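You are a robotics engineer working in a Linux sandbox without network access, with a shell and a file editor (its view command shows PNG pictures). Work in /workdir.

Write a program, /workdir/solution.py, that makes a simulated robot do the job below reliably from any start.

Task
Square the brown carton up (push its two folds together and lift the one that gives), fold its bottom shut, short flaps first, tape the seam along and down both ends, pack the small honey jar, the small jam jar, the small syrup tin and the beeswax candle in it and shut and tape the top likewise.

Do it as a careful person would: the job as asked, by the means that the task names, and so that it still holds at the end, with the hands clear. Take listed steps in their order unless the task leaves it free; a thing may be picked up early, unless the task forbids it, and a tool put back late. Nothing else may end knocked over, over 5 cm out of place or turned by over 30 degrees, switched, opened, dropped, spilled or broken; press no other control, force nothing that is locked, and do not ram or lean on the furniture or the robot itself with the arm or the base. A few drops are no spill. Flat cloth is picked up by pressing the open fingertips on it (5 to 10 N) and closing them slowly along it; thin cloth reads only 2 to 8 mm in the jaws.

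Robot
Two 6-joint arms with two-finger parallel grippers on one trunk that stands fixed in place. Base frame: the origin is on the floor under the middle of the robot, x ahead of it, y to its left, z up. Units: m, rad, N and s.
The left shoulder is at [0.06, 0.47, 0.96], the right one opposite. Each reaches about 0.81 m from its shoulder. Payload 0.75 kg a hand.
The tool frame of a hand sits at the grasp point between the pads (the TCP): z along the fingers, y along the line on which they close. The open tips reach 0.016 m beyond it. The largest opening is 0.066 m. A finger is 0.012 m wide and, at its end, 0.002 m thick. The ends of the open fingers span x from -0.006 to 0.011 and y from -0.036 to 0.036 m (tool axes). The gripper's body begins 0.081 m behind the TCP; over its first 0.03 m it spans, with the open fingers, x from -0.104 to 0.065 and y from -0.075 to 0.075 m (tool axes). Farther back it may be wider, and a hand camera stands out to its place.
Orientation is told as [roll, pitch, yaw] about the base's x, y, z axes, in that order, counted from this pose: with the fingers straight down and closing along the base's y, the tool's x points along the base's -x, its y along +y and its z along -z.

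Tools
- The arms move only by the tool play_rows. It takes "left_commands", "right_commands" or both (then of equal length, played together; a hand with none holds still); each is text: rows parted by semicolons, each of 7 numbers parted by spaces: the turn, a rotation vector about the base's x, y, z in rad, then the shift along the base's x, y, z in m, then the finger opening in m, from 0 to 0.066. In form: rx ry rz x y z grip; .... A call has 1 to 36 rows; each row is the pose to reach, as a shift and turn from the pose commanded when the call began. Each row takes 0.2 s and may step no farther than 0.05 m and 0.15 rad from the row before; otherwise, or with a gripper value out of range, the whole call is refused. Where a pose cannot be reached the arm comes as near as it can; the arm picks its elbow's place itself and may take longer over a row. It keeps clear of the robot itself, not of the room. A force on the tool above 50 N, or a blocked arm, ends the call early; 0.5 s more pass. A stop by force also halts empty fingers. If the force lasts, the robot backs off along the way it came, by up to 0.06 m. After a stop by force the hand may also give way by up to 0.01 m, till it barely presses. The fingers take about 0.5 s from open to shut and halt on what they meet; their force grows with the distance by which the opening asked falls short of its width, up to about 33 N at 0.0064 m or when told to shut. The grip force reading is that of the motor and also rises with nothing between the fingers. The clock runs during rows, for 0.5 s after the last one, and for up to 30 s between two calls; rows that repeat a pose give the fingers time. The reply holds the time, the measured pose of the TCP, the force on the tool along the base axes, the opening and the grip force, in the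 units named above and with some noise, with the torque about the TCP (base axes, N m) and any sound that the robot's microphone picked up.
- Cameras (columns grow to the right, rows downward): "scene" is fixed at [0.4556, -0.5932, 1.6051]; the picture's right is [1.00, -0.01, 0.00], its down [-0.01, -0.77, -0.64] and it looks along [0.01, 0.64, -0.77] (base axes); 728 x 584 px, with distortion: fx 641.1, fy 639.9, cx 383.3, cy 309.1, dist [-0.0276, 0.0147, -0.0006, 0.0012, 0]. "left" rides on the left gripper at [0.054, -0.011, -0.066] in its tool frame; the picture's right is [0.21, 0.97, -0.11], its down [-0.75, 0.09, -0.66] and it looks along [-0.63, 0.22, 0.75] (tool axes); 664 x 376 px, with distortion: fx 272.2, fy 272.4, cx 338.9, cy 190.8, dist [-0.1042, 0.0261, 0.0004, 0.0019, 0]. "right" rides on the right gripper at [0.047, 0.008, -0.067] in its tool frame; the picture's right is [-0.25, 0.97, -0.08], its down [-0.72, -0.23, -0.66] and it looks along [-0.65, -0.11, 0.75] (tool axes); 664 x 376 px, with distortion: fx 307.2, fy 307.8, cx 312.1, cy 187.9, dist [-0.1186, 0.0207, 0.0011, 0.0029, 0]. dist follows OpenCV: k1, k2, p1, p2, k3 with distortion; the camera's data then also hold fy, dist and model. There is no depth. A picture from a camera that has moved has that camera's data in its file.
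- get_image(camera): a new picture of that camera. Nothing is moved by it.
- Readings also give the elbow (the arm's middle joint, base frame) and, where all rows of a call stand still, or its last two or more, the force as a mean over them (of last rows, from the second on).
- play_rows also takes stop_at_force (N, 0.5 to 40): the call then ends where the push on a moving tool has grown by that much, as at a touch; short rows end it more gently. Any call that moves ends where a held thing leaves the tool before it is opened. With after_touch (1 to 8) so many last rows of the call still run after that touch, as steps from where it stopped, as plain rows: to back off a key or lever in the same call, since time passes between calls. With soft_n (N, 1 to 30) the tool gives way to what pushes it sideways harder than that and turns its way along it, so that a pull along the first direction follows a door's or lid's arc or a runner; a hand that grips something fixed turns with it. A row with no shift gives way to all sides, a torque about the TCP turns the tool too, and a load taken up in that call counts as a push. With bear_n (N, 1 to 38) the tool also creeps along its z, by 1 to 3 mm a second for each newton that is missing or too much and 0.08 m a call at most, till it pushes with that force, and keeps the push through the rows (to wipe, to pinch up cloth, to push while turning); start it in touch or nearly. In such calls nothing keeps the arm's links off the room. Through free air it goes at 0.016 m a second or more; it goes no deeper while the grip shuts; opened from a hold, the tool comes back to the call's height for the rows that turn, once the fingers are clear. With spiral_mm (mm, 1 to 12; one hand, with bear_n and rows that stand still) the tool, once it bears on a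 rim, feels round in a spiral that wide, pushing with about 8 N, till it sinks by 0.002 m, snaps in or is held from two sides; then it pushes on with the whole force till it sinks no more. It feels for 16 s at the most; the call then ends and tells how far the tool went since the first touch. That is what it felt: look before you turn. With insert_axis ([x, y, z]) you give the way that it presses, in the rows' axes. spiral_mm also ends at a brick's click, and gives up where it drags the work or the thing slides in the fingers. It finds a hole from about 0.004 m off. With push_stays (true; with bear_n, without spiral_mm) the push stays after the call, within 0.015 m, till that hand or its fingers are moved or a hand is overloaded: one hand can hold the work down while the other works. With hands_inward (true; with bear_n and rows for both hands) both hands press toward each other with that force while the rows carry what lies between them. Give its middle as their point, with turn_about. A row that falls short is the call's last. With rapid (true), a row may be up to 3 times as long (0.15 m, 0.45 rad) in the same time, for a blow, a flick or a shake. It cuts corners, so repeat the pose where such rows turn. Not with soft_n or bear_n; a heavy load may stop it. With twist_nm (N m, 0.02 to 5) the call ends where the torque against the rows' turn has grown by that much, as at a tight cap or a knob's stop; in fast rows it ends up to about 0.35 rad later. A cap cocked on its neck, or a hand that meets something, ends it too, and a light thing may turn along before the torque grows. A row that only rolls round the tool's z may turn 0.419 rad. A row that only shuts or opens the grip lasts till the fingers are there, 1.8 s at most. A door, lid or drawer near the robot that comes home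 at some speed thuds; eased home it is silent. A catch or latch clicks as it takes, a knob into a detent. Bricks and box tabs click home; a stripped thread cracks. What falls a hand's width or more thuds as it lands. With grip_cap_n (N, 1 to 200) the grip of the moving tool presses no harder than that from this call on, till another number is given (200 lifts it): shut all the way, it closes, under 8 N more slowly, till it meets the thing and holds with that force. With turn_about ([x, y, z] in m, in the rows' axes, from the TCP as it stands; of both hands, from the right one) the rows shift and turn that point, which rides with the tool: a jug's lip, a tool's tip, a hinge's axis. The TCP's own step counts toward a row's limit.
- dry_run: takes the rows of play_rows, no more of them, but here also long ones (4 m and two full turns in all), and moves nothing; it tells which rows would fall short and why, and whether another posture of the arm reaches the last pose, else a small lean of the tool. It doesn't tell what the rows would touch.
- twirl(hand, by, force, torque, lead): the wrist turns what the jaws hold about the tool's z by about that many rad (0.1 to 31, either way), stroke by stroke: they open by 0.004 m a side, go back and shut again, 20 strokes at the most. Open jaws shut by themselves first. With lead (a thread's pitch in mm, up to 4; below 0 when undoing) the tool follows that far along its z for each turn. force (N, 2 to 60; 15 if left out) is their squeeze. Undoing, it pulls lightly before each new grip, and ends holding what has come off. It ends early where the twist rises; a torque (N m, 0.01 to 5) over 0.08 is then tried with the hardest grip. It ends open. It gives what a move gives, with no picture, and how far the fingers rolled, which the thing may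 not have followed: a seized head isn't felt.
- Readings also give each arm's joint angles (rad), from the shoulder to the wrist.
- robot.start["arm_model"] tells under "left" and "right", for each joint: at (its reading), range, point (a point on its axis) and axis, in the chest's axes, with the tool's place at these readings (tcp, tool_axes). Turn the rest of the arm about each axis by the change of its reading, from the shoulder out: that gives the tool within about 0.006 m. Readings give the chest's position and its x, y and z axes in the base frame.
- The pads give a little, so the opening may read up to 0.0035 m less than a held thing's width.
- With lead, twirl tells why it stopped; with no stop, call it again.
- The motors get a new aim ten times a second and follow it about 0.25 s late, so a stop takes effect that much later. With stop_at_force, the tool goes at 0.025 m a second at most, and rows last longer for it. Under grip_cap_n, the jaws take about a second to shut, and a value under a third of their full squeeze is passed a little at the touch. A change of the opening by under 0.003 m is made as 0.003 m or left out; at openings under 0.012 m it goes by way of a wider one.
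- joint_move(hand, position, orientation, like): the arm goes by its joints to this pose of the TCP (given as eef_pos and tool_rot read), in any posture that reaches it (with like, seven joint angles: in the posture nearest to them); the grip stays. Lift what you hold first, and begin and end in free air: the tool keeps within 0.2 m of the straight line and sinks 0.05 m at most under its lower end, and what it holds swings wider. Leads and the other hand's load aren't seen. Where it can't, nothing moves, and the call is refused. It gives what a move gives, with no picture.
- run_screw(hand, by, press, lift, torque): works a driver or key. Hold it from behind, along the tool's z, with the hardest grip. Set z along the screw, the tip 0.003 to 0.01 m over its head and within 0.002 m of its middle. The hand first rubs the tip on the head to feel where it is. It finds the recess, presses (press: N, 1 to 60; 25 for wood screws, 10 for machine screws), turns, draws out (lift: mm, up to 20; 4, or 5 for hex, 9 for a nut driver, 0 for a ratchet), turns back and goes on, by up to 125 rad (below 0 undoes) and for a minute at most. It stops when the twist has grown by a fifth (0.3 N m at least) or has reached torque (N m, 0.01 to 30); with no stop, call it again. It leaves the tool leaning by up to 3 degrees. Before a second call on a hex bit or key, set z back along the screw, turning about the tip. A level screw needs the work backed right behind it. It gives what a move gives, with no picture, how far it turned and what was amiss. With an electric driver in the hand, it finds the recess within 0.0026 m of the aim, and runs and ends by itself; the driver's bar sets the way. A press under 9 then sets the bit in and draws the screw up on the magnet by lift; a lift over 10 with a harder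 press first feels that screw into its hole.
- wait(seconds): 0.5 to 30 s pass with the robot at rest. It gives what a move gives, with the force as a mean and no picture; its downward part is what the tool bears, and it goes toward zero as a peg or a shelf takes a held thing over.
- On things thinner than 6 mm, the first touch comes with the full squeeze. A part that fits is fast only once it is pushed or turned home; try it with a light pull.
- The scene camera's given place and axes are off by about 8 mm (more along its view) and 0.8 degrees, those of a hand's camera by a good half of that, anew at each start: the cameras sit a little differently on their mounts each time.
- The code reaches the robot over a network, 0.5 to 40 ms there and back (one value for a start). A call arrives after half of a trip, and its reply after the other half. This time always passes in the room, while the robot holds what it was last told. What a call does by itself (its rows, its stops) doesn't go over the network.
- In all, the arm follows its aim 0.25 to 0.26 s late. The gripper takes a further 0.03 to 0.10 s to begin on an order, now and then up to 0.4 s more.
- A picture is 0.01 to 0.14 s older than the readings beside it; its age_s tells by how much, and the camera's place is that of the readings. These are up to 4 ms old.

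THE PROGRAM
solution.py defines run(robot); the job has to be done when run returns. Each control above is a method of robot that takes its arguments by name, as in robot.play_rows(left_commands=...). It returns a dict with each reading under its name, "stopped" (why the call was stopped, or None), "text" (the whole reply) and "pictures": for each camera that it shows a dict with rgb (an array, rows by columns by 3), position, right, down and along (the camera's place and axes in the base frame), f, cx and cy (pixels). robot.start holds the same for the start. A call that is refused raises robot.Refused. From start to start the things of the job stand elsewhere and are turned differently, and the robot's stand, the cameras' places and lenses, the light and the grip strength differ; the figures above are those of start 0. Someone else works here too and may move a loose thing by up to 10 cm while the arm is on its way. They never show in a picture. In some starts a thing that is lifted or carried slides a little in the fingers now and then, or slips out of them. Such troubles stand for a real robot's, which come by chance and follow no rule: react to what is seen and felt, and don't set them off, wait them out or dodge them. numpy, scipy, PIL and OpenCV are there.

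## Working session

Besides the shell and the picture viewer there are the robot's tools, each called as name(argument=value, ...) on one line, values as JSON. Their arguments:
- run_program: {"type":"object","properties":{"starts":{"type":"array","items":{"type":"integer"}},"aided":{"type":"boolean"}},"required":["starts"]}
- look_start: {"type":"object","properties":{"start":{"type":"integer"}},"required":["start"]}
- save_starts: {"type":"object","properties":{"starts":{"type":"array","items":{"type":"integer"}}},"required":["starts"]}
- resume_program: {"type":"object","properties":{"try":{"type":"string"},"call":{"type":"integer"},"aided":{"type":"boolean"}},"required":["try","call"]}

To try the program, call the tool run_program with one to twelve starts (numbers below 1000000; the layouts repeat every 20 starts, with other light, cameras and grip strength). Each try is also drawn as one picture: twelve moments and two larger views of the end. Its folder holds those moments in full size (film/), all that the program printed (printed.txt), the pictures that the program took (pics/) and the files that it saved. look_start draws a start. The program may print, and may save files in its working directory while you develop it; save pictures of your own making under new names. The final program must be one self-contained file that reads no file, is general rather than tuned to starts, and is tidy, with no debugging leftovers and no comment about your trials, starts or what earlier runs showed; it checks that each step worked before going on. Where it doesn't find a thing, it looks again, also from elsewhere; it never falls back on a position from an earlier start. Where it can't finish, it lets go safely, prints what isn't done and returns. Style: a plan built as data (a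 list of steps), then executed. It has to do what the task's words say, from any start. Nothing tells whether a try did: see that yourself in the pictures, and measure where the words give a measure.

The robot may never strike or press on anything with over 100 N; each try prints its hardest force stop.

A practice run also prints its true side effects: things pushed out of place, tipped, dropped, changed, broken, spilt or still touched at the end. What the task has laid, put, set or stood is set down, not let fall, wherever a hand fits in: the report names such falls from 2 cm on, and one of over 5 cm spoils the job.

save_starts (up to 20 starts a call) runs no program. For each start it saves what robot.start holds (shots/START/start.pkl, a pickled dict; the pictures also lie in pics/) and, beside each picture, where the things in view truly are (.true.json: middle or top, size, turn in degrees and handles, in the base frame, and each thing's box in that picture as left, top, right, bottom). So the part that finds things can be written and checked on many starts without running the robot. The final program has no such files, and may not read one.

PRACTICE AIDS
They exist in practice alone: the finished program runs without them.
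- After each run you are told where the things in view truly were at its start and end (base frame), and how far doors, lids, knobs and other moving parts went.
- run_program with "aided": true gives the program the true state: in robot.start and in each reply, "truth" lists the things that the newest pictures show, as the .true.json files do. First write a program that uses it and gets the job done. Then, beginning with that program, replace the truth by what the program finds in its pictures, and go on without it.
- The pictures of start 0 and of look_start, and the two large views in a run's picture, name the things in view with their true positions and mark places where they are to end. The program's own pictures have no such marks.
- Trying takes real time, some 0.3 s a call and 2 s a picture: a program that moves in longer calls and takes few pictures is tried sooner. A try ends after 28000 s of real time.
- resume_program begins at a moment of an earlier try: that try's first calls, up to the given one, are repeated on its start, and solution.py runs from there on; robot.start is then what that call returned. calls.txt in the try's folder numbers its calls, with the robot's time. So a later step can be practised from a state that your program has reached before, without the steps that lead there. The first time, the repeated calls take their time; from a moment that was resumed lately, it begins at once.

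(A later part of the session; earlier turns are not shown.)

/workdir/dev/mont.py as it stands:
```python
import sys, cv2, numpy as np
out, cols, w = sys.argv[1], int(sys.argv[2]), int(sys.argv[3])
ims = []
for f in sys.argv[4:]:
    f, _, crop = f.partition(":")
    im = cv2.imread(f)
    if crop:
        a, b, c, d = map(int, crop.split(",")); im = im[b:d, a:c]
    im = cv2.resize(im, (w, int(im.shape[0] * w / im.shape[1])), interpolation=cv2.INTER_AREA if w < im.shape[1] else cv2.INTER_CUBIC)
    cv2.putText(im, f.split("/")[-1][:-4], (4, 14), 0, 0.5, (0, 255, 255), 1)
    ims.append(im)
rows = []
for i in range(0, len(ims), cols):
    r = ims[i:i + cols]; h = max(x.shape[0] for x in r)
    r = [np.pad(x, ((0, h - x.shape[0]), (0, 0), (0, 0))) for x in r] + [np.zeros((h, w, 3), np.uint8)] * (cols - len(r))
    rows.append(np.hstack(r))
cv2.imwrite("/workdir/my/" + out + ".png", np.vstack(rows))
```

View /workdir/my/a.png

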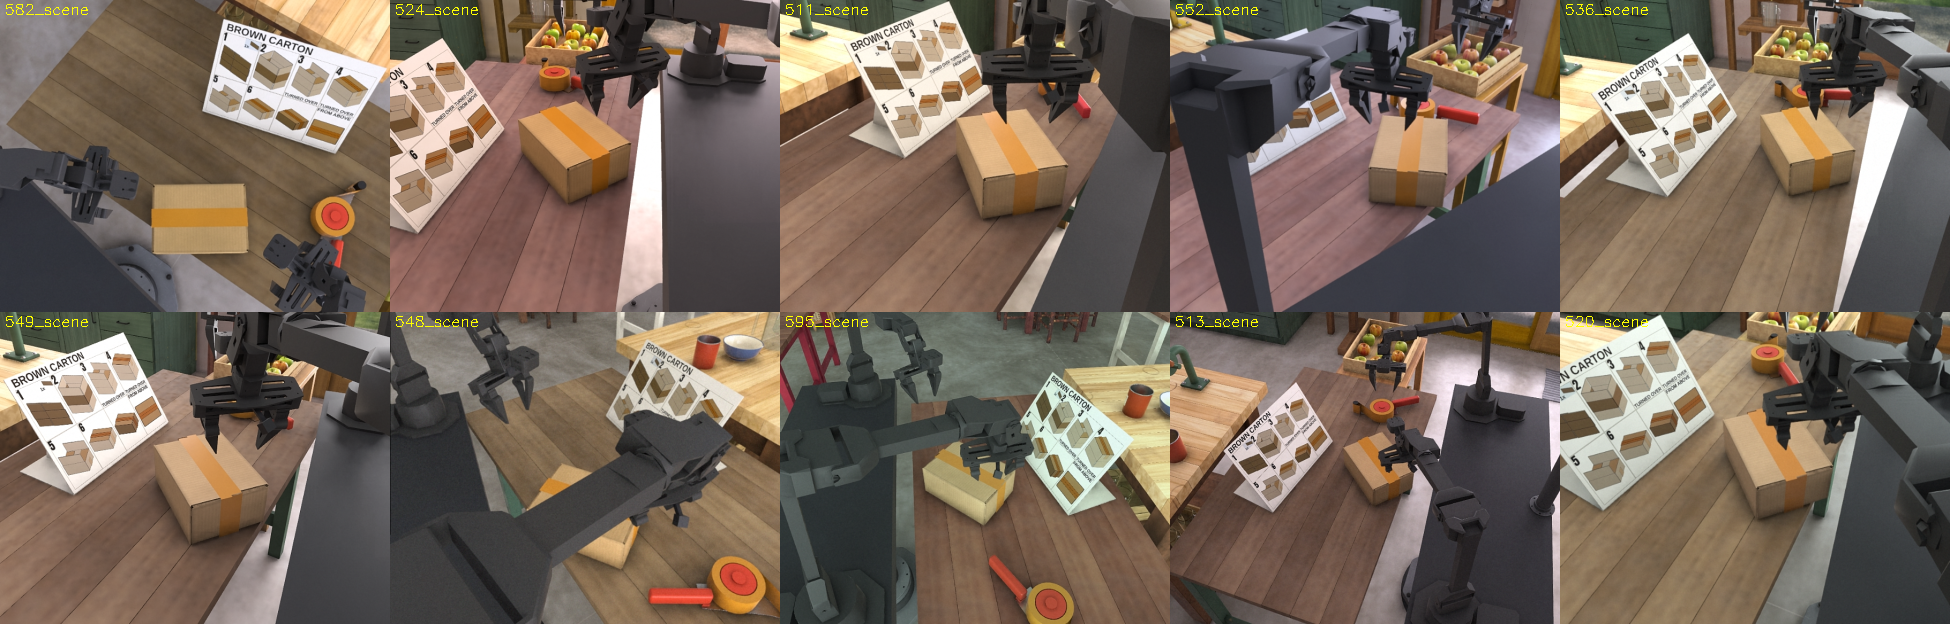

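run_program(starts=[1030,1031,1032,1033,1034,1035,1036,1037,1038,1039])

```text
start 1030: the program ran to its end; ended at 983 s after 468 calls; force stops 0; side effects: none; picture: runs/177_start1030/film.png
truly, at the start (base frame, m): brown carton middle [0.432, 0.001, 0.741], turned -101.0 degrees; small honey jar middle [0.551, -0.329, 0.773], turned -87.0 degrees; brown carton inside top [0.389, 0.01, 0.827], turned -101.0 degrees; small jam jar middle [0.328, 0.307, 0.77], turned -108.0 degrees; small syrup tin middle [0.553, 0.255, 0.774], turned 112.0 degrees; beeswax candle middle [0.384, -0.319, 0.768], turned -48.0 degrees; brown carton left bottom flap middle [0.351, 0.054, 0.747], turned to 0.0 degrees (shut 90.0, open 0.0); brown carton front bottom flap middle [0.34, 0.02, 0.741], turned to 0.0 degrees (shut 90.0, open 0.0); brown carton left wall middle [0.439, 0.036, 0.747], turned to 2.0 degrees (shut 90.0, open 0.0); brown carton left top flap middle [0.527, 0.018, 0.747], turned to 0.0 degrees (shut 90.0, open 0.0); brown carton front top flap middle [0.524, -0.017, 0.741], turned to 0.0 degrees (shut 90.0, open 0.0); brown carton back bottom flap middle [0.307, -0.147, 0.75], turned to 0.0 degrees (shut 90.0, open 0.0); brown carton back wall middle [0.399, -0.165, 0.75], turned to 178.0 degrees (shut 90.0, open 0.0); brown carton back top flap middle [0.491, -0.184, 0.75], turned to 0.0 degrees (shut 90.0, open 0.0)
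truly, at the end (base frame, m): brown carton middle [0.464, -0.012, 0.791], turned -55.0 degrees; red tape gun middle [0.406, -0.481, 0.768], turned -17.0 degrees; brown carton right top flap middle [0.438, -0.128, 0.838], turned to 90.0 degrees (shut 90.0, open 0.0); brown carton back top flap middle [0.359, -0.089, 0.842], turned to 90.2 degrees (shut 90.0, open 0.0); brown carton back wall middle [0.324, -0.114, 0.791], turned to 91.1 degrees (shut 90.0, open 0.0); brown carton right wall middle [0.464, -0.163, 0.791], turned to 88.9 degrees (shut 90.0, open 0.0)
truly, parts that move: brown carton left bottom flap turns from 90 (shut) to 0 (open) degrees: 0 at the start, 0 to 134.5 on the way, 89.7 at the end; brown carton front bottom flap turns from 90 (shut) to 0 (open) degrees: 0 at the start, -1 to 90.3 on the way, 90 at the end; brown carton left wall turns from 90 (shut) to 0 (open) degrees: 2 at the start, 2 to 96.4 on the way, 88.9 at the end; brown carton left top flap turns from 90 (shut) to 0 (open) degrees: 0 at the start, 0 to 148.6 on the way, 90 at the end; brown carton front top flap turns from 90 (shut) to 0 (open) degrees: 0 at the start, -11.4 to 90.3 on the way, 90.3 at the end; brown carton back bottom flap turns from 90 (shut) to 0 (open) degrees: 0 at the start, -1.8 to 90.3 on the way, 90 at the end; brown carton back wall turns from 90 (shut) to 0 (open) degrees: 178 at the start, 83.6 to 178 on the way, 91.1 at the end; brown carton back top flap turns from 90 (shut) to 0 (open) degrees: 0 at the start, -11.6 to 90.3 on the way, 90.2 at the end
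The job is done.

start 1031: the program ran to its end; ended at 1026 s after 492 calls; force stops 0; side effects: none; picture: runs/177_start1031/film.png
truly, at the start (base frame, m): brown carton middle [0.381, -0.037, 0.746], turned -85.0 degrees; small honey jar middle [0.366, -0.356, 0.779], turned -151.0 degrees; brown carton inside top [0.337, -0.041, 0.833], turned -85.0 degrees; small jam jar middle [0.637, -0.384, 0.776], turned 58.0 degrees; small syrup tin middle [0.475, 0.291, 0.78], turned 8.0 degrees; beeswax candle middle [0.436, 0.157, 0.773], turned 2.0 degrees; brown carton back wall middle [0.395, -0.206, 0.756], turned to 178.0 degrees (shut 90.0, open 0.0); brown carton back bottom flap middle [0.301, -0.214, 0.756], turned to 0.0 degrees (shut 90.0, open 0.0); brown carton left bottom flap middle [0.289, -0.009, 0.753], turned to 0.0 degrees (shut 90.0, open 0.0); brown carton back top flap middle [0.488, -0.199, 0.756], turned to 0.0 degrees (shut 90.0, open 0.0); brown carton left wall middle [0.378, -0.002, 0.753], turned to 2.0 degrees (shut 90.0, open 0.0); brown carton front bottom flap middle [0.288, -0.045, 0.746], turned to 0.0 degrees (shut 90.0, open 0.0); brown carton left top flap middle [0.468, 0.005, 0.753], turned to 0.0 degrees (shut 90.0, open 0.0); brown carton front top flap middle [0.475, -0.029, 0.746], turned to 0.0 degrees (shut 90.0, open 0.0); red tape gun middle [0.387, -0.531, 0.774], turned -10.0 degrees; carton leaflet middle [0.73, -0.112, 0.877], turned -106.0 degrees
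truly, at the end (base frame, m): brown carton middle [0.423, -0.016, 0.797], turned -50.0 degrees; red tape gun middle [0.379, -0.521, 0.774], turned 1.0 degrees; brown carton right top flap middle [0.407, -0.135, 0.844], turned to 90.0 degrees (shut 90.0, open 0.0); brown carton back top flap middle [0.325, -0.103, 0.847], turned to 90.2 degrees (shut 90.0, open 0.0); brown carton back wall middle [0.292, -0.13, 0.797], turned to 91.5 degrees (shut 90.0, open 0.0); brown carton right wall middle [0.435, -0.167, 0.797], turned to 88.5 degrees (shut 90.0, open 0.0)
truly, parts that move: brown carton back wall turns from 90 (shut) to 0 (open) degrees: 178 at the start, 82.6 to 178 on the way, 91.5 at the end; brown carton back bottom flap turns from 90 (shut) to 0 (open) degrees: 0 at the start, -1.4 to 90.3 on the way, 90 at the end; brown carton left bottom flap turns from 90 (shut) to 0 (open) degrees: 0 at the start, 0 to 138.9 on the way, 89.7 at the end; brown carton back top flap turns from 90 (shut) to 0 (open) degrees: 0 at the start, -11.7 to 90.3 on the way, 90.2 at the end; brown carton left wall turns from 90 (shut) to 0 (open) degrees: 2 at the start, 2 to 97.4 on the way, 88.5 at the end; brown carton front bottom flap turns from 90 (shut) to 0 (open) degrees: 0 at the start, -0.3 to 90.3 on the way, 90 at the end; brown carton left top flap turns from 90 (shut) to 0 (open) degrees: 0 at the start, 0 to 148.6 on the way, 90 at the end; brown carton front top flap turns from 90 (shut) to 0 (open) degrees: 0 at the start, -13.2 to 90.3 on the way, 90.3 at the end
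The job is done.

start 1032: the program ran to its end; ended at 1023 s after 498 calls; force stops 0; side effects: none; picture: runs/177_start1032/film.png
truly, at the start (base frame, m): brown carton middle [0.47, -0.013, 0.735], turned -87.0 degrees; small honey jar middle [0.598, 0.182, 0.767], turned -10.0 degrees; brown carton inside top [0.426, -0.016, 0.822], turned -87.0 degrees; small jam jar middle [0.678, -0.378, 0.764], turned 4.0 degrees; small syrup tin middle [0.472, -0.345, 0.769], turned -77.0 degrees; beeswax candle middle [0.684, 0.157, 0.763], turned -61.0 degrees; brown carton back bottom flap middle [0.387, -0.189, 0.745], turned to 0.0 degrees (shut 90.0, open 0.0); brown carton back wall middle [0.48, -0.183, 0.745], turned to 178.0 degrees (shut 90.0, open 0.0); brown carton front bottom flap middle [0.377, -0.019, 0.735], turned to 0.0 degrees (shut 90.0, open 0.0); brown carton left bottom flap middle [0.378, 0.016, 0.742], turned to 0.0 degrees (shut 90.0, open 0.0); brown carton left wall middle [0.468, 0.022, 0.742], turned to 2.0 degrees (shut 90.0, open 0.0); brown carton back top flap middle [0.574, -0.177, 0.745], turned to 0.0 degrees (shut 90.0, open 0.0); brown carton front top flap middle [0.564, -0.008, 0.735], turned to 0.0 degrees (shut 90.0, open 0.0); brown carton left top flap middle [0.558, 0.027, 0.742], turned to 0.0 degrees (shut 90.0, open 0.0)
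truly, at the end (base frame, m): brown carton middle [0.508, -0.005, 0.786], turned -46.0 degrees; brown carton back wall middle [0.388, -0.132, 0.786], turned to 92.3 degrees (shut 90.0, open 0.0); brown carton back top flap middle [0.419, -0.101, 0.836], turned to 90.2 degrees (shut 90.0, open 0.0); red tape gun middle [0.6, -0.525, 0.762], turned 54.0 degrees
truly, parts that move: brown carton back bottom flap turns from 90 (shut) to 0 (open) degrees: 0 at the start, -2.3 to 90.3 on the way, 90 at the end; brown carton back wall turns from 90 (shut) to 0 (open) degrees: 178 at the start, 85.1 to 178 on the way, 92.3 at the end; brown carton front bottom flap turns from 90 (shut) to 0 (open) degrees: 0 at the start, 0 to 90.3 on the way, 90 at the end; brown carton left bottom flap turns from 90 (shut) to 0 (open) degrees: 0 at the start, 0 to 140.5 on the way, 89.7 at the end; brown carton left wall turns from 90 (shut) to 0 (open) degrees: 2 at the start, 2 to 94.9 on the way, 87.7 at the end; brown carton back top flap turns from 90 (shut) to 0 (open) degrees: 0 at the start, -10.8 to 90.3 on the way, 90.2 at the end; brown carton front top flap turns from 90 (shut) to 0 (open) degrees: 0 at the start, -10.7 to 90.3 on the way, 90.3 at the end; brown carton left top flap turns from 90 (shut) to 0 (open) degrees: 0 at the start, -0.1 to 148.6 on the way, 90 at the end
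The job is done.

start 1033: the program ran to its end; ended at 1050 s after 507 calls; force stops 0; side effects: none; picture: runs/177_start1033/film.png
truly, at the start (base frame, m): brown carton middle [0.444, 0.042, 0.735], turned -107.0 degrees; small honey jar middle [0.374, -0.336, 0.767], turned 171.0 degrees; brown carton inside top [0.402, 0.055, 0.821], turned -107.0 degrees; small jam jar middle [0.673, -0.358, 0.764], turned -95.0 degrees; small syrup tin middle [0.667, 0.221, 0.768], turned -142.0 degrees; beeswax candle middle [0.449, 0.247, 0.763], turned 96.0 degrees; brown carton back bottom flap middle [0.305, -0.094, 0.745], turned to 0.0 degrees (shut 90.0, open 0.0); brown carton left bottom flap middle [0.368, 0.101, 0.742], turned to 0.0 degrees (shut 90.0, open 0.0); brown carton front bottom flap middle [0.355, 0.069, 0.735], turned to 0.0 degrees (shut 90.0, open 0.0); brown carton back wall middle [0.395, -0.121, 0.745], turned to 178.0 degrees (shut 90.0, open 0.0); brown carton left wall middle [0.455, 0.075, 0.742], turned to 2.0 degrees (shut 90.0, open 0.0); brown carton back top flap middle [0.485, -0.148, 0.745], turned to 0.0 degrees (shut 90.0, open 0.0); brown carton left top flap middle [0.541, 0.049, 0.742], turned to 0.0 degrees (shut 90.0, open 0.0); brown carton front top flap middle [0.534, 0.014, 0.735], turned to 0.0 degrees (shut 90.0, open 0.0)
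truly, at the end (base frame, m): brown carton middle [0.46, -0.012, 0.785], turned -49.0 degrees; red tape gun middle [0.492, -0.504, 0.762], turned -41.0 degrees; brown carton back top flap middle [0.364, -0.102, 0.836], turned to 90.2 degrees (shut 90.0, open 0.0); brown carton back wall middle [0.332, -0.13, 0.785], turned to 91.5 degrees (shut 90.0, open 0.0); brown carton right top flap middle [0.447, -0.131, 0.832], turned to 90.0 degrees (shut 90.0, open 0.0); brown carton right wall middle [0.476, -0.163, 0.785], turned to 88.5 degrees (shut 90.0, open 0.0)
truly, parts that move: brown carton back bottom flap turns from 90 (shut) to 0 (open) degrees: 0 at the start, -1.1 to 90.3 on the way, 90 at the end; brown carton left bottom flap turns from 90 (shut) to 0 (open) degrees: 0 at the start, 0 to 139 on the way, 89.7 at the end; brown carton front bottom flap turns from 90 (shut) to 0 (open) degrees: 0 at the start, -0.8 to 90.3 on the way, 90 at the end; brown carton back wall turns from 90 (shut) to 0 (open) degrees: 178 at the start, 84 to 178 on the way, 91.5 at the end; brown carton left wall turns from 90 (shut) to 0 (open) degrees: 2 at the start, 2 to 96 on the way, 88.5 at the end; brown carton back top flap turns from 90 (shut) to 0 (open) degrees: 0 at the start, -11.3 to 90.3 on the way, 90.2 at the end; brown carton left top flap turns from 90 (shut) to 0 (open) degrees: 0 at the start, 0 to 148.5 on the way, 90 at the end; brown carton front top flap turns from 90 (shut) to 0 (open) degrees: 0 at the start, -11.2 to 90.3 on the way, 90.3 at the end
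The job is done.

start 1034: the program ran to its end; ended at 1009 s after 486 calls; force stops 0; side effects: none; picture: runs/177_start1034/film.png
truly, at the start (base frame, m): brown carton middle [0.427, 0.095, 0.736], turned -103.0 degrees; small honey jar middle [0.278, 0.257, 0.768], turned 31.0 degrees; brown carton inside top [0.383, 0.105, 0.823], turned -103.0 degrees; small jam jar middle [0.535, -0.313, 0.765], turned -167.0 degrees; small syrup tin middle [0.387, 0.31, 0.77], turned -9.0 degrees; beeswax candle middle [0.296, -0.29, 0.763], turned 106.0 degrees; brown carton back wall middle [0.388, -0.07, 0.746], turned to 178.0 degrees (shut 90.0, open 0.0); brown carton back bottom flap middle [0.297, -0.049, 0.746], turned to 0.0 degrees (shut 90.0, open 0.0); brown carton back top flap middle [0.479, -0.092, 0.746], turned to 0.0 degrees (shut 90.0, open 0.0); brown carton left bottom flap middle [0.347, 0.15, 0.743], turned to 0.0 degrees (shut 90.0, open 0.0); brown carton front bottom flap middle [0.335, 0.117, 0.736], turned to 0.0 degrees (shut 90.0, open 0.0); brown carton left wall middle [0.435, 0.129, 0.743], turned to 2.0 degrees (shut 90.0, open 0.0); brown carton front top flap middle [0.518, 0.074, 0.736], turned to 0.0 degrees (shut 90.0, open 0.0); brown carton left top flap middle [0.522, 0.109, 0.743], turned to 0.0 degrees (shut 90.0, open 0.0); red tape gun middle [0.425, -0.421, 0.763], turned -2.0 degrees
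truly, at the end (base frame, m): brown carton middle [0.472, -0.007, 0.786], turned -45.0 degrees; red tape gun middle [0.426, -0.42, 0.763], turned -4.0 degrees; brown carton back wall middle [0.352, -0.133, 0.786], turned to 91.5 degrees (shut 90.0, open 0.0); brown carton back top flap middle [0.383, -0.103, 0.837], turned to 90.2 degrees (shut 90.0, open 0.0); brown carton right wall middle [0.498, -0.157, 0.786], turned to 88.5 degrees (shut 90.0, open 0.0)
truly, parts that move: brown carton back wall turns from 90 (shut) to 0 (open) degrees: 178 at the start, 84.6 to 178 on the way, 91.5 at the end; brown carton back bottom flap turns from 90 (shut) to 0 (open) degrees: 0 at the start, -1.1 to 90.3 on the way, 90 at the end; brown carton back top flap turns from 90 (shut) to 0 (open) degrees: 0 at the start, -11.5 to 90.3 on the way, 90.2 at the end; brown carton left bottom flap turns from 90 (shut) to 0 (open) degrees: 0 at the start, 0 to 142 on the way, 89.7 at the end; brown carton front bottom flap turns from 90 (shut) to 0 (open) degrees: 0 at the start, -0.4 to 90.3 on the way, 90 at the end; brown carton left wall turns from 90 (shut) to 0 (open) degrees: 2 at the start, 2 to 95.4 on the way, 88.5 at the end; brown carton front top flap turns from 90 (shut) to 0 (open) degrees: 0 at the start, -12.9 to 90.3 on the way, 90.3 at the end; brown carton left top flap turns from 90 (shut) to 0 (open) degrees: 0 at the start, -0.1 to 149 on the way, 90 at the end
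Could not square the carton up: a hand has missed its fold
The job is done.

start 1035: the program ran to its end; ended at 1028 s after 498 calls; force stops 0; side effects: none; picture: runs/177_start1035/film.png
truly, at the start (base frame, m): small honey jar middle [0.365, -0.369, 0.765], turned -106.0 degrees; brown carton inside top [0.402, -0.012, 0.82], turned -98.0 degrees; small jam jar middle [0.65, 0.203, 0.762], turned -90.0 degrees; small syrup tin middle [0.668, -0.295, 0.767], turned -20.0 degrees; beeswax candle middle [0.512, 0.196, 0.761], turned -111.0 degrees; brown carton left bottom flap middle [0.362, 0.03, 0.74], turned to 0.0 degrees (shut 90.0, open 0.0); brown carton front bottom flap middle [0.353, -0.005, 0.733], turned to 0.0 degrees (shut 90.0, open 0.0); brown carton left wall middle [0.451, 0.016, 0.74], turned to 2.0 degrees (shut 90.0, open 0.0); brown carton back bottom flap middle [0.328, -0.173, 0.743], turned to 0.0 degrees (shut 90.0, open 0.0); brown carton right bottom flap middle [0.327, -0.208, 0.736], turned to -0.0 degrees (shut 90.0, open 0.0); brown carton back wall middle [0.421, -0.186, 0.743], turned to 178.0 degrees (shut 90.0, open 0.0); brown carton left top flap middle [0.54, 0.003, 0.74], turned to 0.0 degrees (shut 90.0, open 0.0); brown carton right wall middle [0.416, -0.221, 0.736], turned to 2.0 degrees (shut 90.0, open 0.0); brown carton front top flap middle [0.539, -0.032, 0.733], turned to 0.0 degrees (shut 90.0, open 0.0); brown carton back top flap middle [0.514, -0.2, 0.743], turned to 0.0 degrees (shut 90.0, open 0.0); brown carton right top flap middle [0.505, -0.235, 0.736], turned to -0.0 degrees (shut 90.0, open 0.0)
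truly, at the end (base frame, m): brown carton middle [0.469, -0.005, 0.784], turned -45.0 degrees; brown carton back wall middle [0.348, -0.131, 0.784], turned to 91.4 degrees (shut 90.0, open 0.0); brown carton back top flap middle [0.379, -0.1, 0.834], turned to 90.2 degrees (shut 90.0, open 0.0); brown carton right top flap middle [0.463, -0.124, 0.83], turned to 90.0 degrees (shut 90.0, open 0.0); brown carton right wall middle [0.495, -0.154, 0.784], turned to 88.6 degrees (shut 90.0, open 0.0)
truly, parts that move: brown carton left bottom flap turns from 90 (shut) to 0 (open) degrees: 0 at the start, 0 to 146.7 on the way, 89.7 at the end; brown carton front bottom flap turns from 90 (shut) to 0 (open) degrees: 0 at the start, -0.6 to 90.3 on the way, 90 at the end; brown carton left wall turns from 90 (shut) to 0 (open) degrees: 2 at the start, 2 to 95.2 on the way, 88.6 at the end; brown carton back bottom flap turns from 90 (shut) to 0 (open) degrees: 0 at the start, -1.1 to 90.3 on the way, 90 at the end; brown carton right bottom flap turns from 90 (shut) to 0 (open) degrees: -0 at the start, -0 to 97.3 on the way, 89.7 at the end; brown carton back wall turns from 90 (shut) to 0 (open) degrees: 178 at the start, 84.8 to 178 on the way, 91.4 at the end; brown carton left top flap turns from 90 (shut) to 0 (open) degrees: 0 at the start, 0 to 148.6 on the way, 90 at the end; brown carton right wall turns from 90 (shut) to 0 (open) degrees: 2 at the start, 2 to 95.2 on the way, 88.6 at the end
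The job is done.

start 1036: the program ran to its end; ended at 991 s after 476 calls; force stops 0; side effects: none; picture: runs/177_start1036/film.png
truly, at the start (base frame, m): brown carton middle [0.415, 0.063, 0.733], turned -83.0 degrees; small honey jar middle [0.71, -0.224, 0.766], turned 157.0 degrees; brown carton inside top [0.371, 0.058, 0.82], turned -83.0 degrees; small jam jar middle [0.439, -0.287, 0.763], turned 106.0 degrees; small syrup tin middle [0.354, 0.277, 0.767], turned 40.0 degrees; beeswax candle middle [0.552, 0.247, 0.76], turned -174.0 degrees; brown carton back bottom flap middle [0.344, -0.117, 0.743], turned to 0.0 degrees (shut 90.0, open 0.0); brown carton right bottom flap middle [0.352, -0.151, 0.736], turned to -0.0 degrees (shut 90.0, open 0.0); brown carton back wall middle [0.437, -0.105, 0.743], turned to 178.0 degrees (shut 90.0, open 0.0); brown carton left bottom flap middle [0.322, 0.087, 0.74], turned to 0.0 degrees (shut 90.0, open 0.0); brown carton right wall middle [0.441, -0.14, 0.736], turned to 2.0 degrees (shut 90.0, open 0.0); brown carton left wall middle [0.411, 0.098, 0.74], turned to 2.0 degrees (shut 90.0, open 0.0); brown carton front bottom flap middle [0.322, 0.052, 0.733], turned to 0.0 degrees (shut 90.0, open 0.0); brown carton back top flap middle [0.53, -0.093, 0.743], turned to 0.0 degrees (shut 90.0, open 0.0); brown carton right top flap middle [0.531, -0.129, 0.736], turned to -0.0 degrees (shut 90.0, open 0.0); brown carton left top flap middle [0.5, 0.11, 0.74], turned to 0.0 degrees (shut 90.0, open 0.0)
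truly, at the end (base frame, m): brown carton middle [0.476, -0.011, 0.784], turned -49.0 degrees; red tape gun middle [0.554, -0.408, 0.761], turned -8.0 degrees; brown carton back wall middle [0.347, -0.128, 0.784], turned to 91.3 degrees (shut 90.0, open 0.0); brown carton back top flap middle [0.38, -0.1, 0.835], turned to 90.2 degrees (shut 90.0, open 0.0); brown carton right top flap middle [0.462, -0.13, 0.831], turned to 90.0 degrees (shut 90.0, open 0.0); brown carton right wall middle [0.491, -0.162, 0.784], turned to 88.7 degrees (shut 90.0, open 0.0)
truly, parts that move: brown carton back bottom flap turns from 90 (shut) to 0 (open) degrees: 0 at the start, -1.5 to 90.3 on the way, 90 at the end; brown carton right bottom flap turns from 90 (shut) to 0 (open) degrees: -0 at the start, -0 to 95.9 on the way, 89.7 at the end; brown carton back wall turns from 90 (shut) to 0 (open) degrees: 178 at the start, 85.5 to 178 on the way, 91.3 at the end; brown carton left bottom flap turns from 90 (shut) to 0 (open) degrees: 0 at the start, 0 to 148.9 on the way, 89.7 at the end; brown carton right wall turns from 90 (shut) to 0 (open) degrees: 2 at the start, 2 to 94.5 on the way, 88.7 at the end; brown carton left wall turns from 90 (shut) to 0 (open) degrees: 2 at the start, 2 to 94.5 on the way, 88.7 at the end; brown carton front bottom flap turns from 90 (shut) to 0 (open) degrees: 0 at the start, -0.4 to 90.3 on the way, 90 at the end; brown carton back top flap turns from 90 (shut) to 0 (open) degrees: 0 at the start, -11.7 to 90.3 on the way, 90.2 at the end
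The job is done.

start 1037: the program ran to its end; ended at 976 s after 470 calls; force stops 0; side effects: none; picture: runs/177_start1037/film.png
truly, at the start (base frame, m): brown carton middle [0.462, -0.03, 0.736], turned -112.0 degrees; small honey jar middle [0.543, 0.2, 0.768], turned -14.0 degrees; brown carton inside top [0.42, -0.013, 0.823], turned -112.0 degrees; small jam jar middle [0.362, -0.368, 0.765], turned 153.0 degrees; small syrup tin middle [0.6, -0.335, 0.77], turned 118.0 degrees; beeswax candle middle [0.634, 0.213, 0.762], turned -167.0 degrees; brown carton back bottom flap middle [0.311, -0.152, 0.746], turned to 0.0 degrees (shut 90.0, open 0.0); brown carton right bottom flap middle [0.301, -0.186, 0.739], turned to -0.0 degrees (shut 90.0, open 0.0); brown carton back wall middle [0.398, -0.187, 0.746], turned to 178.0 degrees (shut 90.0, open 0.0); brown carton right wall middle [0.385, -0.22, 0.739], turned to 2.0 degrees (shut 90.0, open 0.0); brown carton left bottom flap middle [0.392, 0.036, 0.743], turned to 0.0 degrees (shut 90.0, open 0.0); brown carton front bottom flap middle [0.375, 0.005, 0.736], turned to 0.0 degrees (shut 90.0, open 0.0); brown carton back top flap middle [0.485, -0.223, 0.746], turned to 0.0 degrees (shut 90.0, open 0.0); brown carton right top flap middle [0.468, -0.254, 0.739], turned to -0.0 degrees (shut 90.0, open 0.0); brown carton left wall middle [0.475, 0.002, 0.743], turned to 2.0 degrees (shut 90.0, open 0.0); brown carton front top flap middle [0.549, -0.065, 0.736], turned to 0.0 degrees (shut 90.0, open 0.0)
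truly, at the end (base frame, m): brown carton middle [0.46, -0.009, 0.786], turned -47.0 degrees; brown carton back wall middle [0.335, -0.129, 0.786], turned to 91.3 degrees (shut 90.0, open 0.0); brown carton back top flap middle [0.367, -0.1, 0.837], turned to 90.2 degrees (shut 90.0, open 0.0); red tape gun middle [0.533, -0.535, 0.763], turned -24.0 degrees; brown carton right top flap middle [0.45, -0.127, 0.833], turned to 90.0 degrees (shut 90.0, open 0.0); brown carton right wall middle [0.48, -0.158, 0.786], turned to 88.7 degrees (shut 90.0, open 0.0)
truly, parts that move: brown carton back bottom flap turns from 90 (shut) to 0 (open) degrees: 0 at the start, -1 to 90.3 on the way, 90 at the end; brown carton right bottom flap turns from 90 (shut) to 0 (open) degrees: -0 at the start, -0 to 101.5 on the way, 89.7 at the end; brown carton back wall turns from 90 (shut) to 0 (open) degrees: 178 at the start, 82.7 to 178 on the way, 91.3 at the end; brown carton right wall turns from 90 (shut) to 0 (open) degrees: 2 at the start, 2 to 97.3 on the way, 88.7 at the end; brown carton left bottom flap turns from 90 (shut) to 0 (open) degrees: 0 at the start, 0 to 145.7 on the way, 89.7 at the end; brown carton front bottom flap turns from 90 (shut) to 0 (open) degrees: 0 at the start, 0 to 90.3 on the way, 90 at the end; brown carton back top flap turns from 90 (shut) to 0 (open) degrees: 0 at the start, -10 to 90.3 on the way, 90.2 at the end; brown carton right top flap turns from 90 (shut) to 0 (open) degrees: -0 at the start, -0 to 98.1 on the way, 90 at the end
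The job is done.

start 1038: the program ran to its end; ended at 1020 s after 483 calls; force stops 0; side effects: none; picture: runs/177_start1038/film.png
truly, at the start (base frame, m): brown carton middle [0.432, 0.033, 0.738], turned -85.0 degrees; small honey jar middle [0.64, 0.286, 0.771], turned -42.0 degrees; brown carton inside top [0.388, 0.029, 0.825], turned -85.0 degrees; small jam jar middle [0.405, -0.379, 0.768], turned -94.0 degrees; small syrup tin middle [0.581, -0.296, 0.772], turned 60.0 degrees; beeswax candle middle [0.412, 0.337, 0.765], turned 126.0 degrees; brown carton back bottom flap middle [0.354, -0.145, 0.748], turned to 0.0 degrees (shut 90.0, open 0.0); brown carton left bottom flap middle [0.339, 0.06, 0.745], turned to 0.0 degrees (shut 90.0, open 0.0); brown carton left wall middle [0.429, 0.068, 0.745], turned to 2.0 degrees (shut 90.0, open 0.0); brown carton back wall middle [0.448, -0.136, 0.748], turned to 178.0 degrees (shut 90.0, open 0.0); brown carton front bottom flap middle [0.339, 0.024, 0.738], turned to 0.0 degrees (shut 90.0, open 0.0); brown carton left top flap middle [0.519, 0.076, 0.745], turned to 0.0 degrees (shut 90.0, open 0.0); brown carton front top flap middle [0.526, 0.041, 0.738], turned to 0.0 degrees (shut 90.0, open 0.0); brown carton back top flap middle [0.541, -0.128, 0.748], turned to 0.0 degrees (shut 90.0, open 0.0)
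truly, at the end (base frame, m): brown carton middle [0.464, -0.01, 0.789], turned -45.0 degrees; brown carton back wall middle [0.344, -0.135, 0.789], turned to 91.7 degrees (shut 90.0, open 0.0); brown carton back top flap middle [0.374, -0.105, 0.84], turned to 90.2 degrees (shut 90.0, open 0.0); red tape gun middle [0.569, -0.478, 0.766], turned 46.0 degrees
truly, parts that move: brown carton back bottom flap turns from 90 (shut) to 0 (open) degrees: 0 at the start, -1.1 to 90.3 on the way, 90 at the end; brown carton left bottom flap turns from 90 (shut) to 0 (open) degrees: 0 at the start, 0 to 138.5 on the way, 89.7 at the end; brown carton left wall turns from 90 (shut) to 0 (open) degrees: 2 at the start, 2 to 94.8 on the way, 88.3 at the end; brown carton back wall turns from 90 (shut) to 0 (open) degrees: 178 at the start, 85.2 to 178 on the way, 91.7 at the end; brown carton front bottom flap turns from 90 (shut) to 0 (open) degrees: 0 at the start, -0.4 to 90.3 on the way, 90 at the end; brown carton left top flap turns from 90 (shut) to 0 (open) degrees: 0 at the start, 0 to 148.8 on the way, 90 at the end; brown carton front top flap turns from 90 (shut) to 0 (open) degrees: 0 at the start, -9.8 to 90.3 on the way, 90.3 at the end; brown carton back top flap turns from 90 (shut) to 0 (open) degrees: 0 at the start, -11.2 to 90.3 on the way, 90.2 at the end
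The job is done.

start 1039: the program ran to its end; ended at 999 s after 482 calls; force stops 0; side effects: none; picture: runs/177_start1039/film.png
truly, at the start (base frame, m): brown carton middle [0.483, 0.007, 0.74], turned -115.0 degrees; small honey jar middle [0.467, 0.236, 0.772], turned -171.0 degrees; brown carton inside top [0.442, 0.026, 0.827], turned -115.0 degrees; small jam jar middle [0.536, 0.163, 0.769], turned -10.0 degrees; small syrup tin middle [0.555, -0.388, 0.774], turned 31.0 degrees; beeswax candle middle [0.41, -0.324, 0.768], turned -176.0 degrees; brown carton left bottom flap middle [0.416, 0.077, 0.747], turned to 0.0 degrees (shut 90.0, open 0.0); brown carton front bottom flap middle [0.398, 0.047, 0.74], turned to 0.0 degrees (shut 90.0, open 0.0); brown carton back bottom flap middle [0.326, -0.107, 0.75], turned to 0.0 degrees (shut 90.0, open 0.0); brown carton right bottom flap middle [0.314, -0.141, 0.743], turned to -0.0 degrees (shut 90.0, open 0.0); brown carton back wall middle [0.41, -0.147, 0.75], turned to 178.0 degrees (shut 90.0, open 0.0); brown carton left wall middle [0.498, 0.039, 0.747], turned to 2.0 degrees (shut 90.0, open 0.0); brown carton back top flap middle [0.495, -0.187, 0.75], turned to 0.0 degrees (shut 90.0, open 0.0); brown carton left top flap middle [0.579, 0.0, 0.747], turned to 0.0 degrees (shut 90.0, open 0.0); brown carton front top flap middle [0.568, -0.033, 0.74], turned to 0.0 degrees (shut 90.0, open 0.0)
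truly, at the end (base frame, m): brown carton middle [0.454, -0.009, 0.791], turned -49.0 degrees; red tape gun middle [0.443, -0.518, 0.767], turned 39.0 degrees; brown carton back top flap middle [0.356, -0.095, 0.841], turned to 90.2 degrees (shut 90.0, open 0.0); brown carton back wall middle [0.323, -0.124, 0.791], turned to 90.0 degrees (shut 90.0, open 0.0); brown carton right top flap middle [0.441, -0.125, 0.837], turned to 90.0 degrees (shut 90.0, open 0.0); brown carton right wall middle [0.469, -0.158, 0.791], turned to 90.0 degrees (shut 90.0, open 0.0)
truly, parts that move: brown carton left bottom flap turns from 90 (shut) to 0 (open) degrees: 0 at the start, 0 to 148.7 on the way, 89.7 at the end; brown carton front bottom flap turns from 90 (shut) to 0 (open) degrees: 0 at the start, -1.3 to 90.3 on the way, 90 at the end; brown carton back bottom flap turns from 90 (shut) to 0 (open) degrees: 0 at the start, -1.7 to 90.3 on the way, 90 at the end; brown carton right bottom flap turns from 90 (shut) to 0 (open) degrees: -0 at the start, -0 to 102.2 on the way, 89.7 at the end; brown carton back wall turns from 90 (shut) to 0 (open) degrees: 178 at the start, 78.4 to 178 on the way, 90 at the end; brown carton left wall turns from 90 (shut) to 0 (open) degrees: 2 at the start, 2 to 101.6 on the way, 90 at the end; brown carton back top flap turns from 90 (shut) to 0 (open) degrees: 0 at the start, -11 to 90.3 on the way, 90.2 at the end; brown carton left top flap turns from 90 (shut) to 0 (open) degrees: 0 at the start, 0 to 149.6 on the way, 90 at the end
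The job is done.
```

```bash
cd /workdir/dev; F=""; for d in ../runs/177_start*; do F="$F $(ls $d/pics/*scene*.png | tail -1)"; done; python3 mont.py a 5 390 $F; F=""; for d in ../runs/177_start*; do F="$F $(ls $d/pics/*left*.png | tail -1) $(ls $d/pics/*right*.png | tail -1)"; done; python3 mont.py b 4 480 $F; ./ck; cmp ../solution.py old/final_j.py && echo same
```

```text
unused []
undefined set()
['print(f"Could not {name}: {trouble}")', 'print("Not done: " + "; ".join(step.name for step in undone) if undone else "The']
same
```

View /workdir/my/a.png

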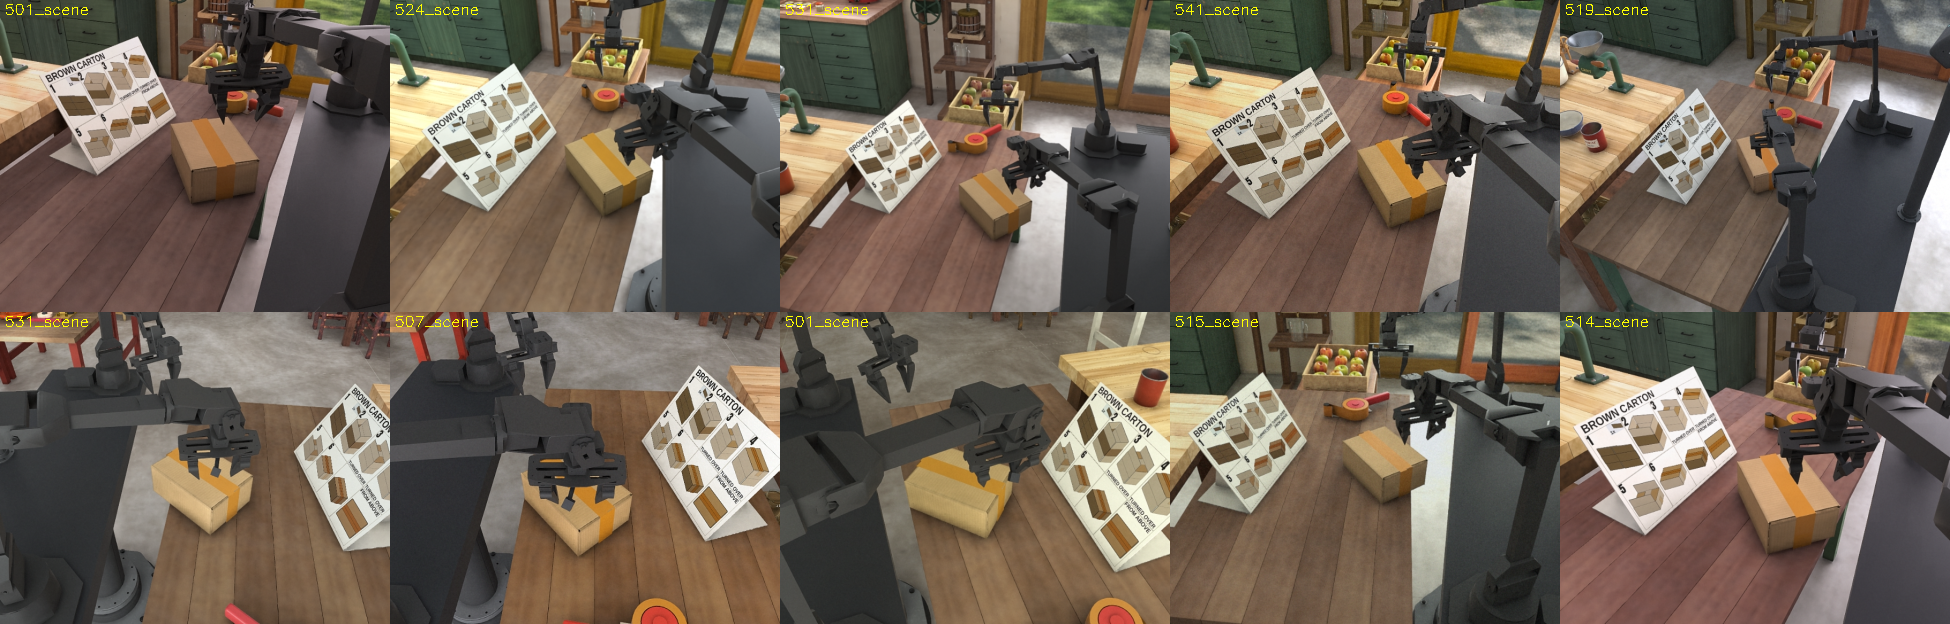

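View /workdir/my/b.png

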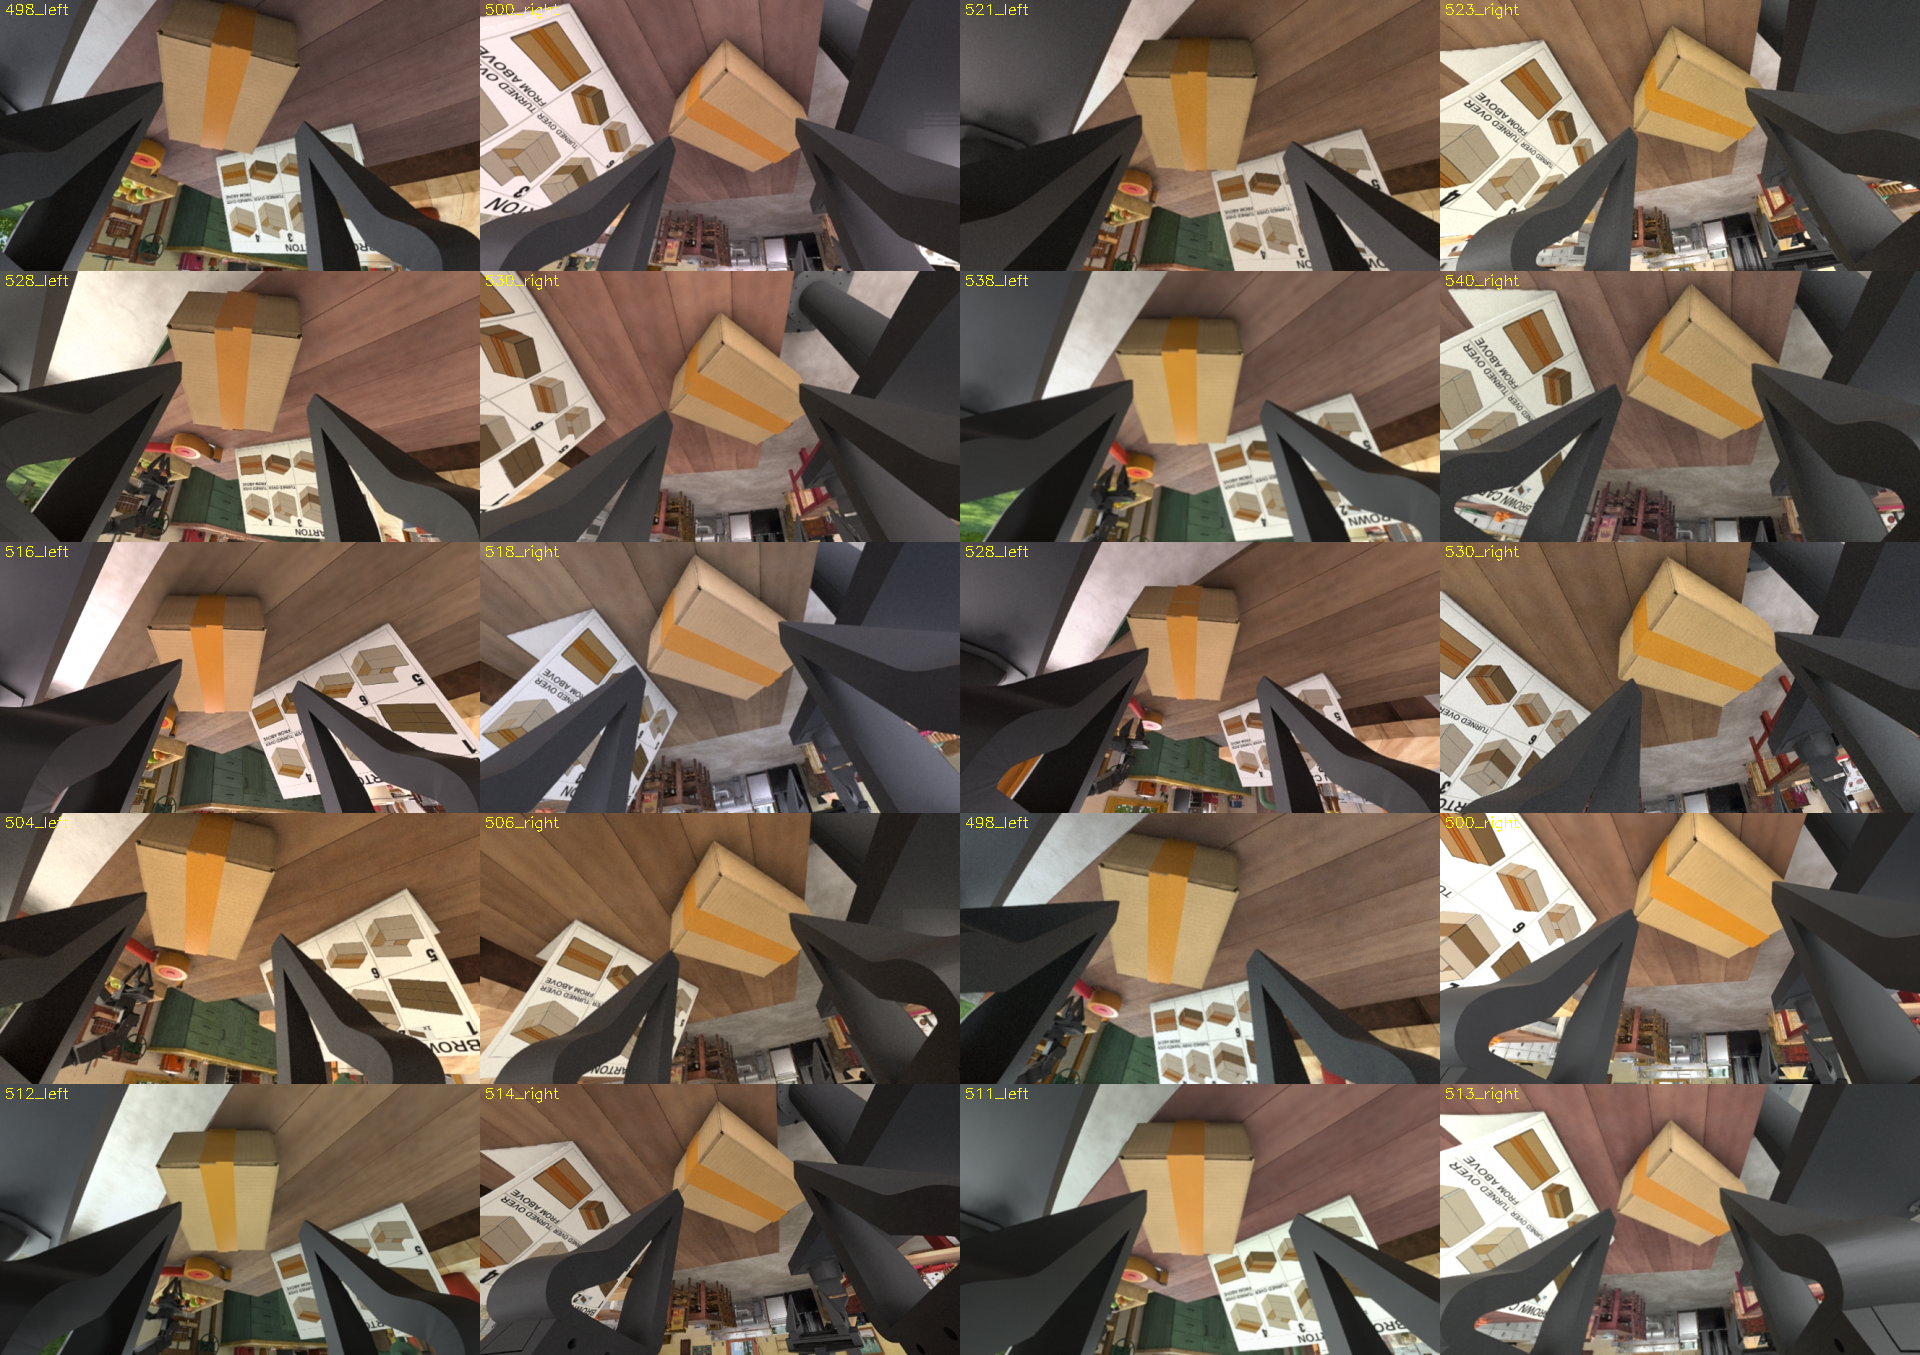

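```bash
cd /workdir/dev; ls ../runs/177_start1030/pics/*.png | xargs -n1 basename | tr '\n' ' '; echo; ls ../runs/177_start1030/film; sed -n '/^def plan/,/^def /p' ../solution.py | head -60; tail -70 ../solution.py
```

```text
000_left.png 000_right.png 000_scene.png 004_left.png 005_right.png 006_scene.png 008_left.png 009_right.png 011_left.png 012_right.png 014_left.png 016_right.png 017_scene.png 019_left.png 020_right.png 022_left.png 023_right.png 025_left.png 027_right.png 028_scene.png 031_left.png 033_left.png 035_left.png 038_left.png 040_left.png 042_left.png 045_left.png 047_left.png 050_right.png 052_right.png 054_right.png 057_right.png 059_right.png 061_right.png 064_right.png 066_right.png 069_left.png 070_scene.png 083_right.png 084_scene.png 115_left.png 117_right.png 118_scene.png 124_left.png 125_scene.png 137_left.png 139_right.png 140_scene.png 165_left.png 167_right.png 168_scene.png 175_left.png 177_right.png 178_scene.png 181_right.png 182_scene.png 191_left.png 192_scene.png 234_left.png 236_right.png 237_scene.png 244_left.png 246_right.png 247_scene.png 256_left.png 258_right.png 259_scene.png 264_left.png 266_right.png 267_scene.png 274_left.png 276_right.png 277_scene.png 279_right.png 280_scene.png 296_left.png 298_right.png 299_scene.png 307_left.png 309_right.png 310_scene.png 312_left.png 313_scene.png 333_left.png 335_right.png 336_scene.png 338_left.png 339_scene.png 357_left.png 359_right.png 360_scene.png 367_left.png 369_right.png 370_scene.png 372_right.png 373_scene.png 388_left.png 390_right.png 391_scene.png 395_left.png 396_scene.png 406_left.png 408_right.png 409_scene.png 431_left.png 433_right.png 434_scene.png 440_left.png 442_right.png 443_scene.png 446_right.png 447_scene.png 455_left.png 456_scene.png 498_left.png 500_right.png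 501_scene.png 
00_0s.png
01_37s.png
02_109s.png
03_199s.png
04_290s.png
05_422s.png
06_522s.png
07_583s.png
08_660s.png
09_788s.png
10_860s.png
11_983s.png
        for arm, (thing, held, _) in lost.items():
            thing.place = np.r_[(arm.pose @ held).p[:2], self.level, 0]
            self.empty(arm)
        for arm in self.arms:
            with contextlib.suppress(Trouble):
                self.back_off(arm)
            if arm is self.right:
                self.return_gun(WIDE_LEEWAY)
            if arm in self.held:
                lost[arm] = self.held[arm]
                self.set_down(arm, self.held[arm][0].home, WIDE_LEEWAY)
            if arm in lost:
                thing = lost[arm][0]
                self.seek(thing, arm, has_fallen=True)
                thing.is_astray = apart(thing.frame, thing.home) > 0.035
            self.travel(arm, mirrored(arm, *REST), OPEN)


# ---------------------------------------------------------------- the plan

Step = collections.namedtuple("Step", "name act check", defaults=(None,))
TRIES = 5
# Ranges of a flap's angle.
UP, OUT, HALF_DOWN, DOWN_IN = (-45, 30), (-45, 3), (32, 100), (68, 160)


def make_plan(job):
    def shutting(face):
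        return [Step(f"fold the {face}'s first short flap", job.fold_first, partial(job.expect, 6, UP, DOWN_IN, UP)),
                Step(f"fold the {face}'s other flaps", job.fold_long,
                     partial(job.expect, 6, HALF_DOWN, DOWN_IN, HALF_DOWN, DOWN_IN)),
                Step(f"tape the {face}", job.tape, job.check_tape)]

    return [Step("find the carton, the things and the tape gun", job.survey),
            Step("square the carton up", job.square_up, partial(job.expect, 60)),
            Step("stand the carton bottom up", job.stand_up, partial(job.expect, 50)),
            *shutting("bottom"),
            Step("turn the carton over", job.turn_over, partial(job.expect, 8, UP, UP, UP, UP)),
            Step("bend the top's long flaps out", job.flare, partial(job.expect, 8, OUT, UP, OUT, UP)),
            *(Step(f"pack the {item.name}", partial(job.pack, item), partial(job.check_packed, item))
              for item in job.items),
            *shutting("top"),
            Step("take the hands clear", job.clear_hands)]


def succeeds(name, *actions):
    """Runs the actions till one of them fails, for whatever reason, and tells what went wrong."""
    try:
        for action in filter(None, actions):
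            action()
    except Exception as trouble:
        print(f"Could not {name}: {trouble}")
        return False
    return True


def carry_out(job, step):
    job.firmness = 1.0
    for job.attempt in range(TRIES):
        if succeeds(step.name, step.act, step.check):
            return True
        if not any(succeeds("take the hands clear", job.clear_hands) for _ in range(3)):
            break
    return False


def run(robot):
    job = Job(robot)
    undone = list(itertools.dropwhile(partial(carry_out, job), make_plan(job)))
    print("Not done: " + "; ".join(step.name for step in undone) if undone else "The job is done.")
```

```bash
cd /workdir/dev; F=$(python3 - <<'E'
import glob,os
for d in sorted(glob.glob('../runs/17[67]_start*')):
    fs=sorted(glob.glob(d+'/pics/*.png'))
    ns=[(int(os.path.basename(f)[:3]),os.path.basename(f)[4:-4],f) for f in fs]
    # last: left,right,scene followed within 6 calls by left,scene
    pick=None
    for i in range(len(ns)-4):
        k=[n[1] for n in ns[i:i+5]]
        if k==['left','right','scene','left','scene'] and 3<=ns[i+3][0]-ns[i+2][0]<=16: pick=ns[i+1][2]
    print(pick)
E
); python3 mont.py a 4 480 $F
```

```text
(no output)
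```

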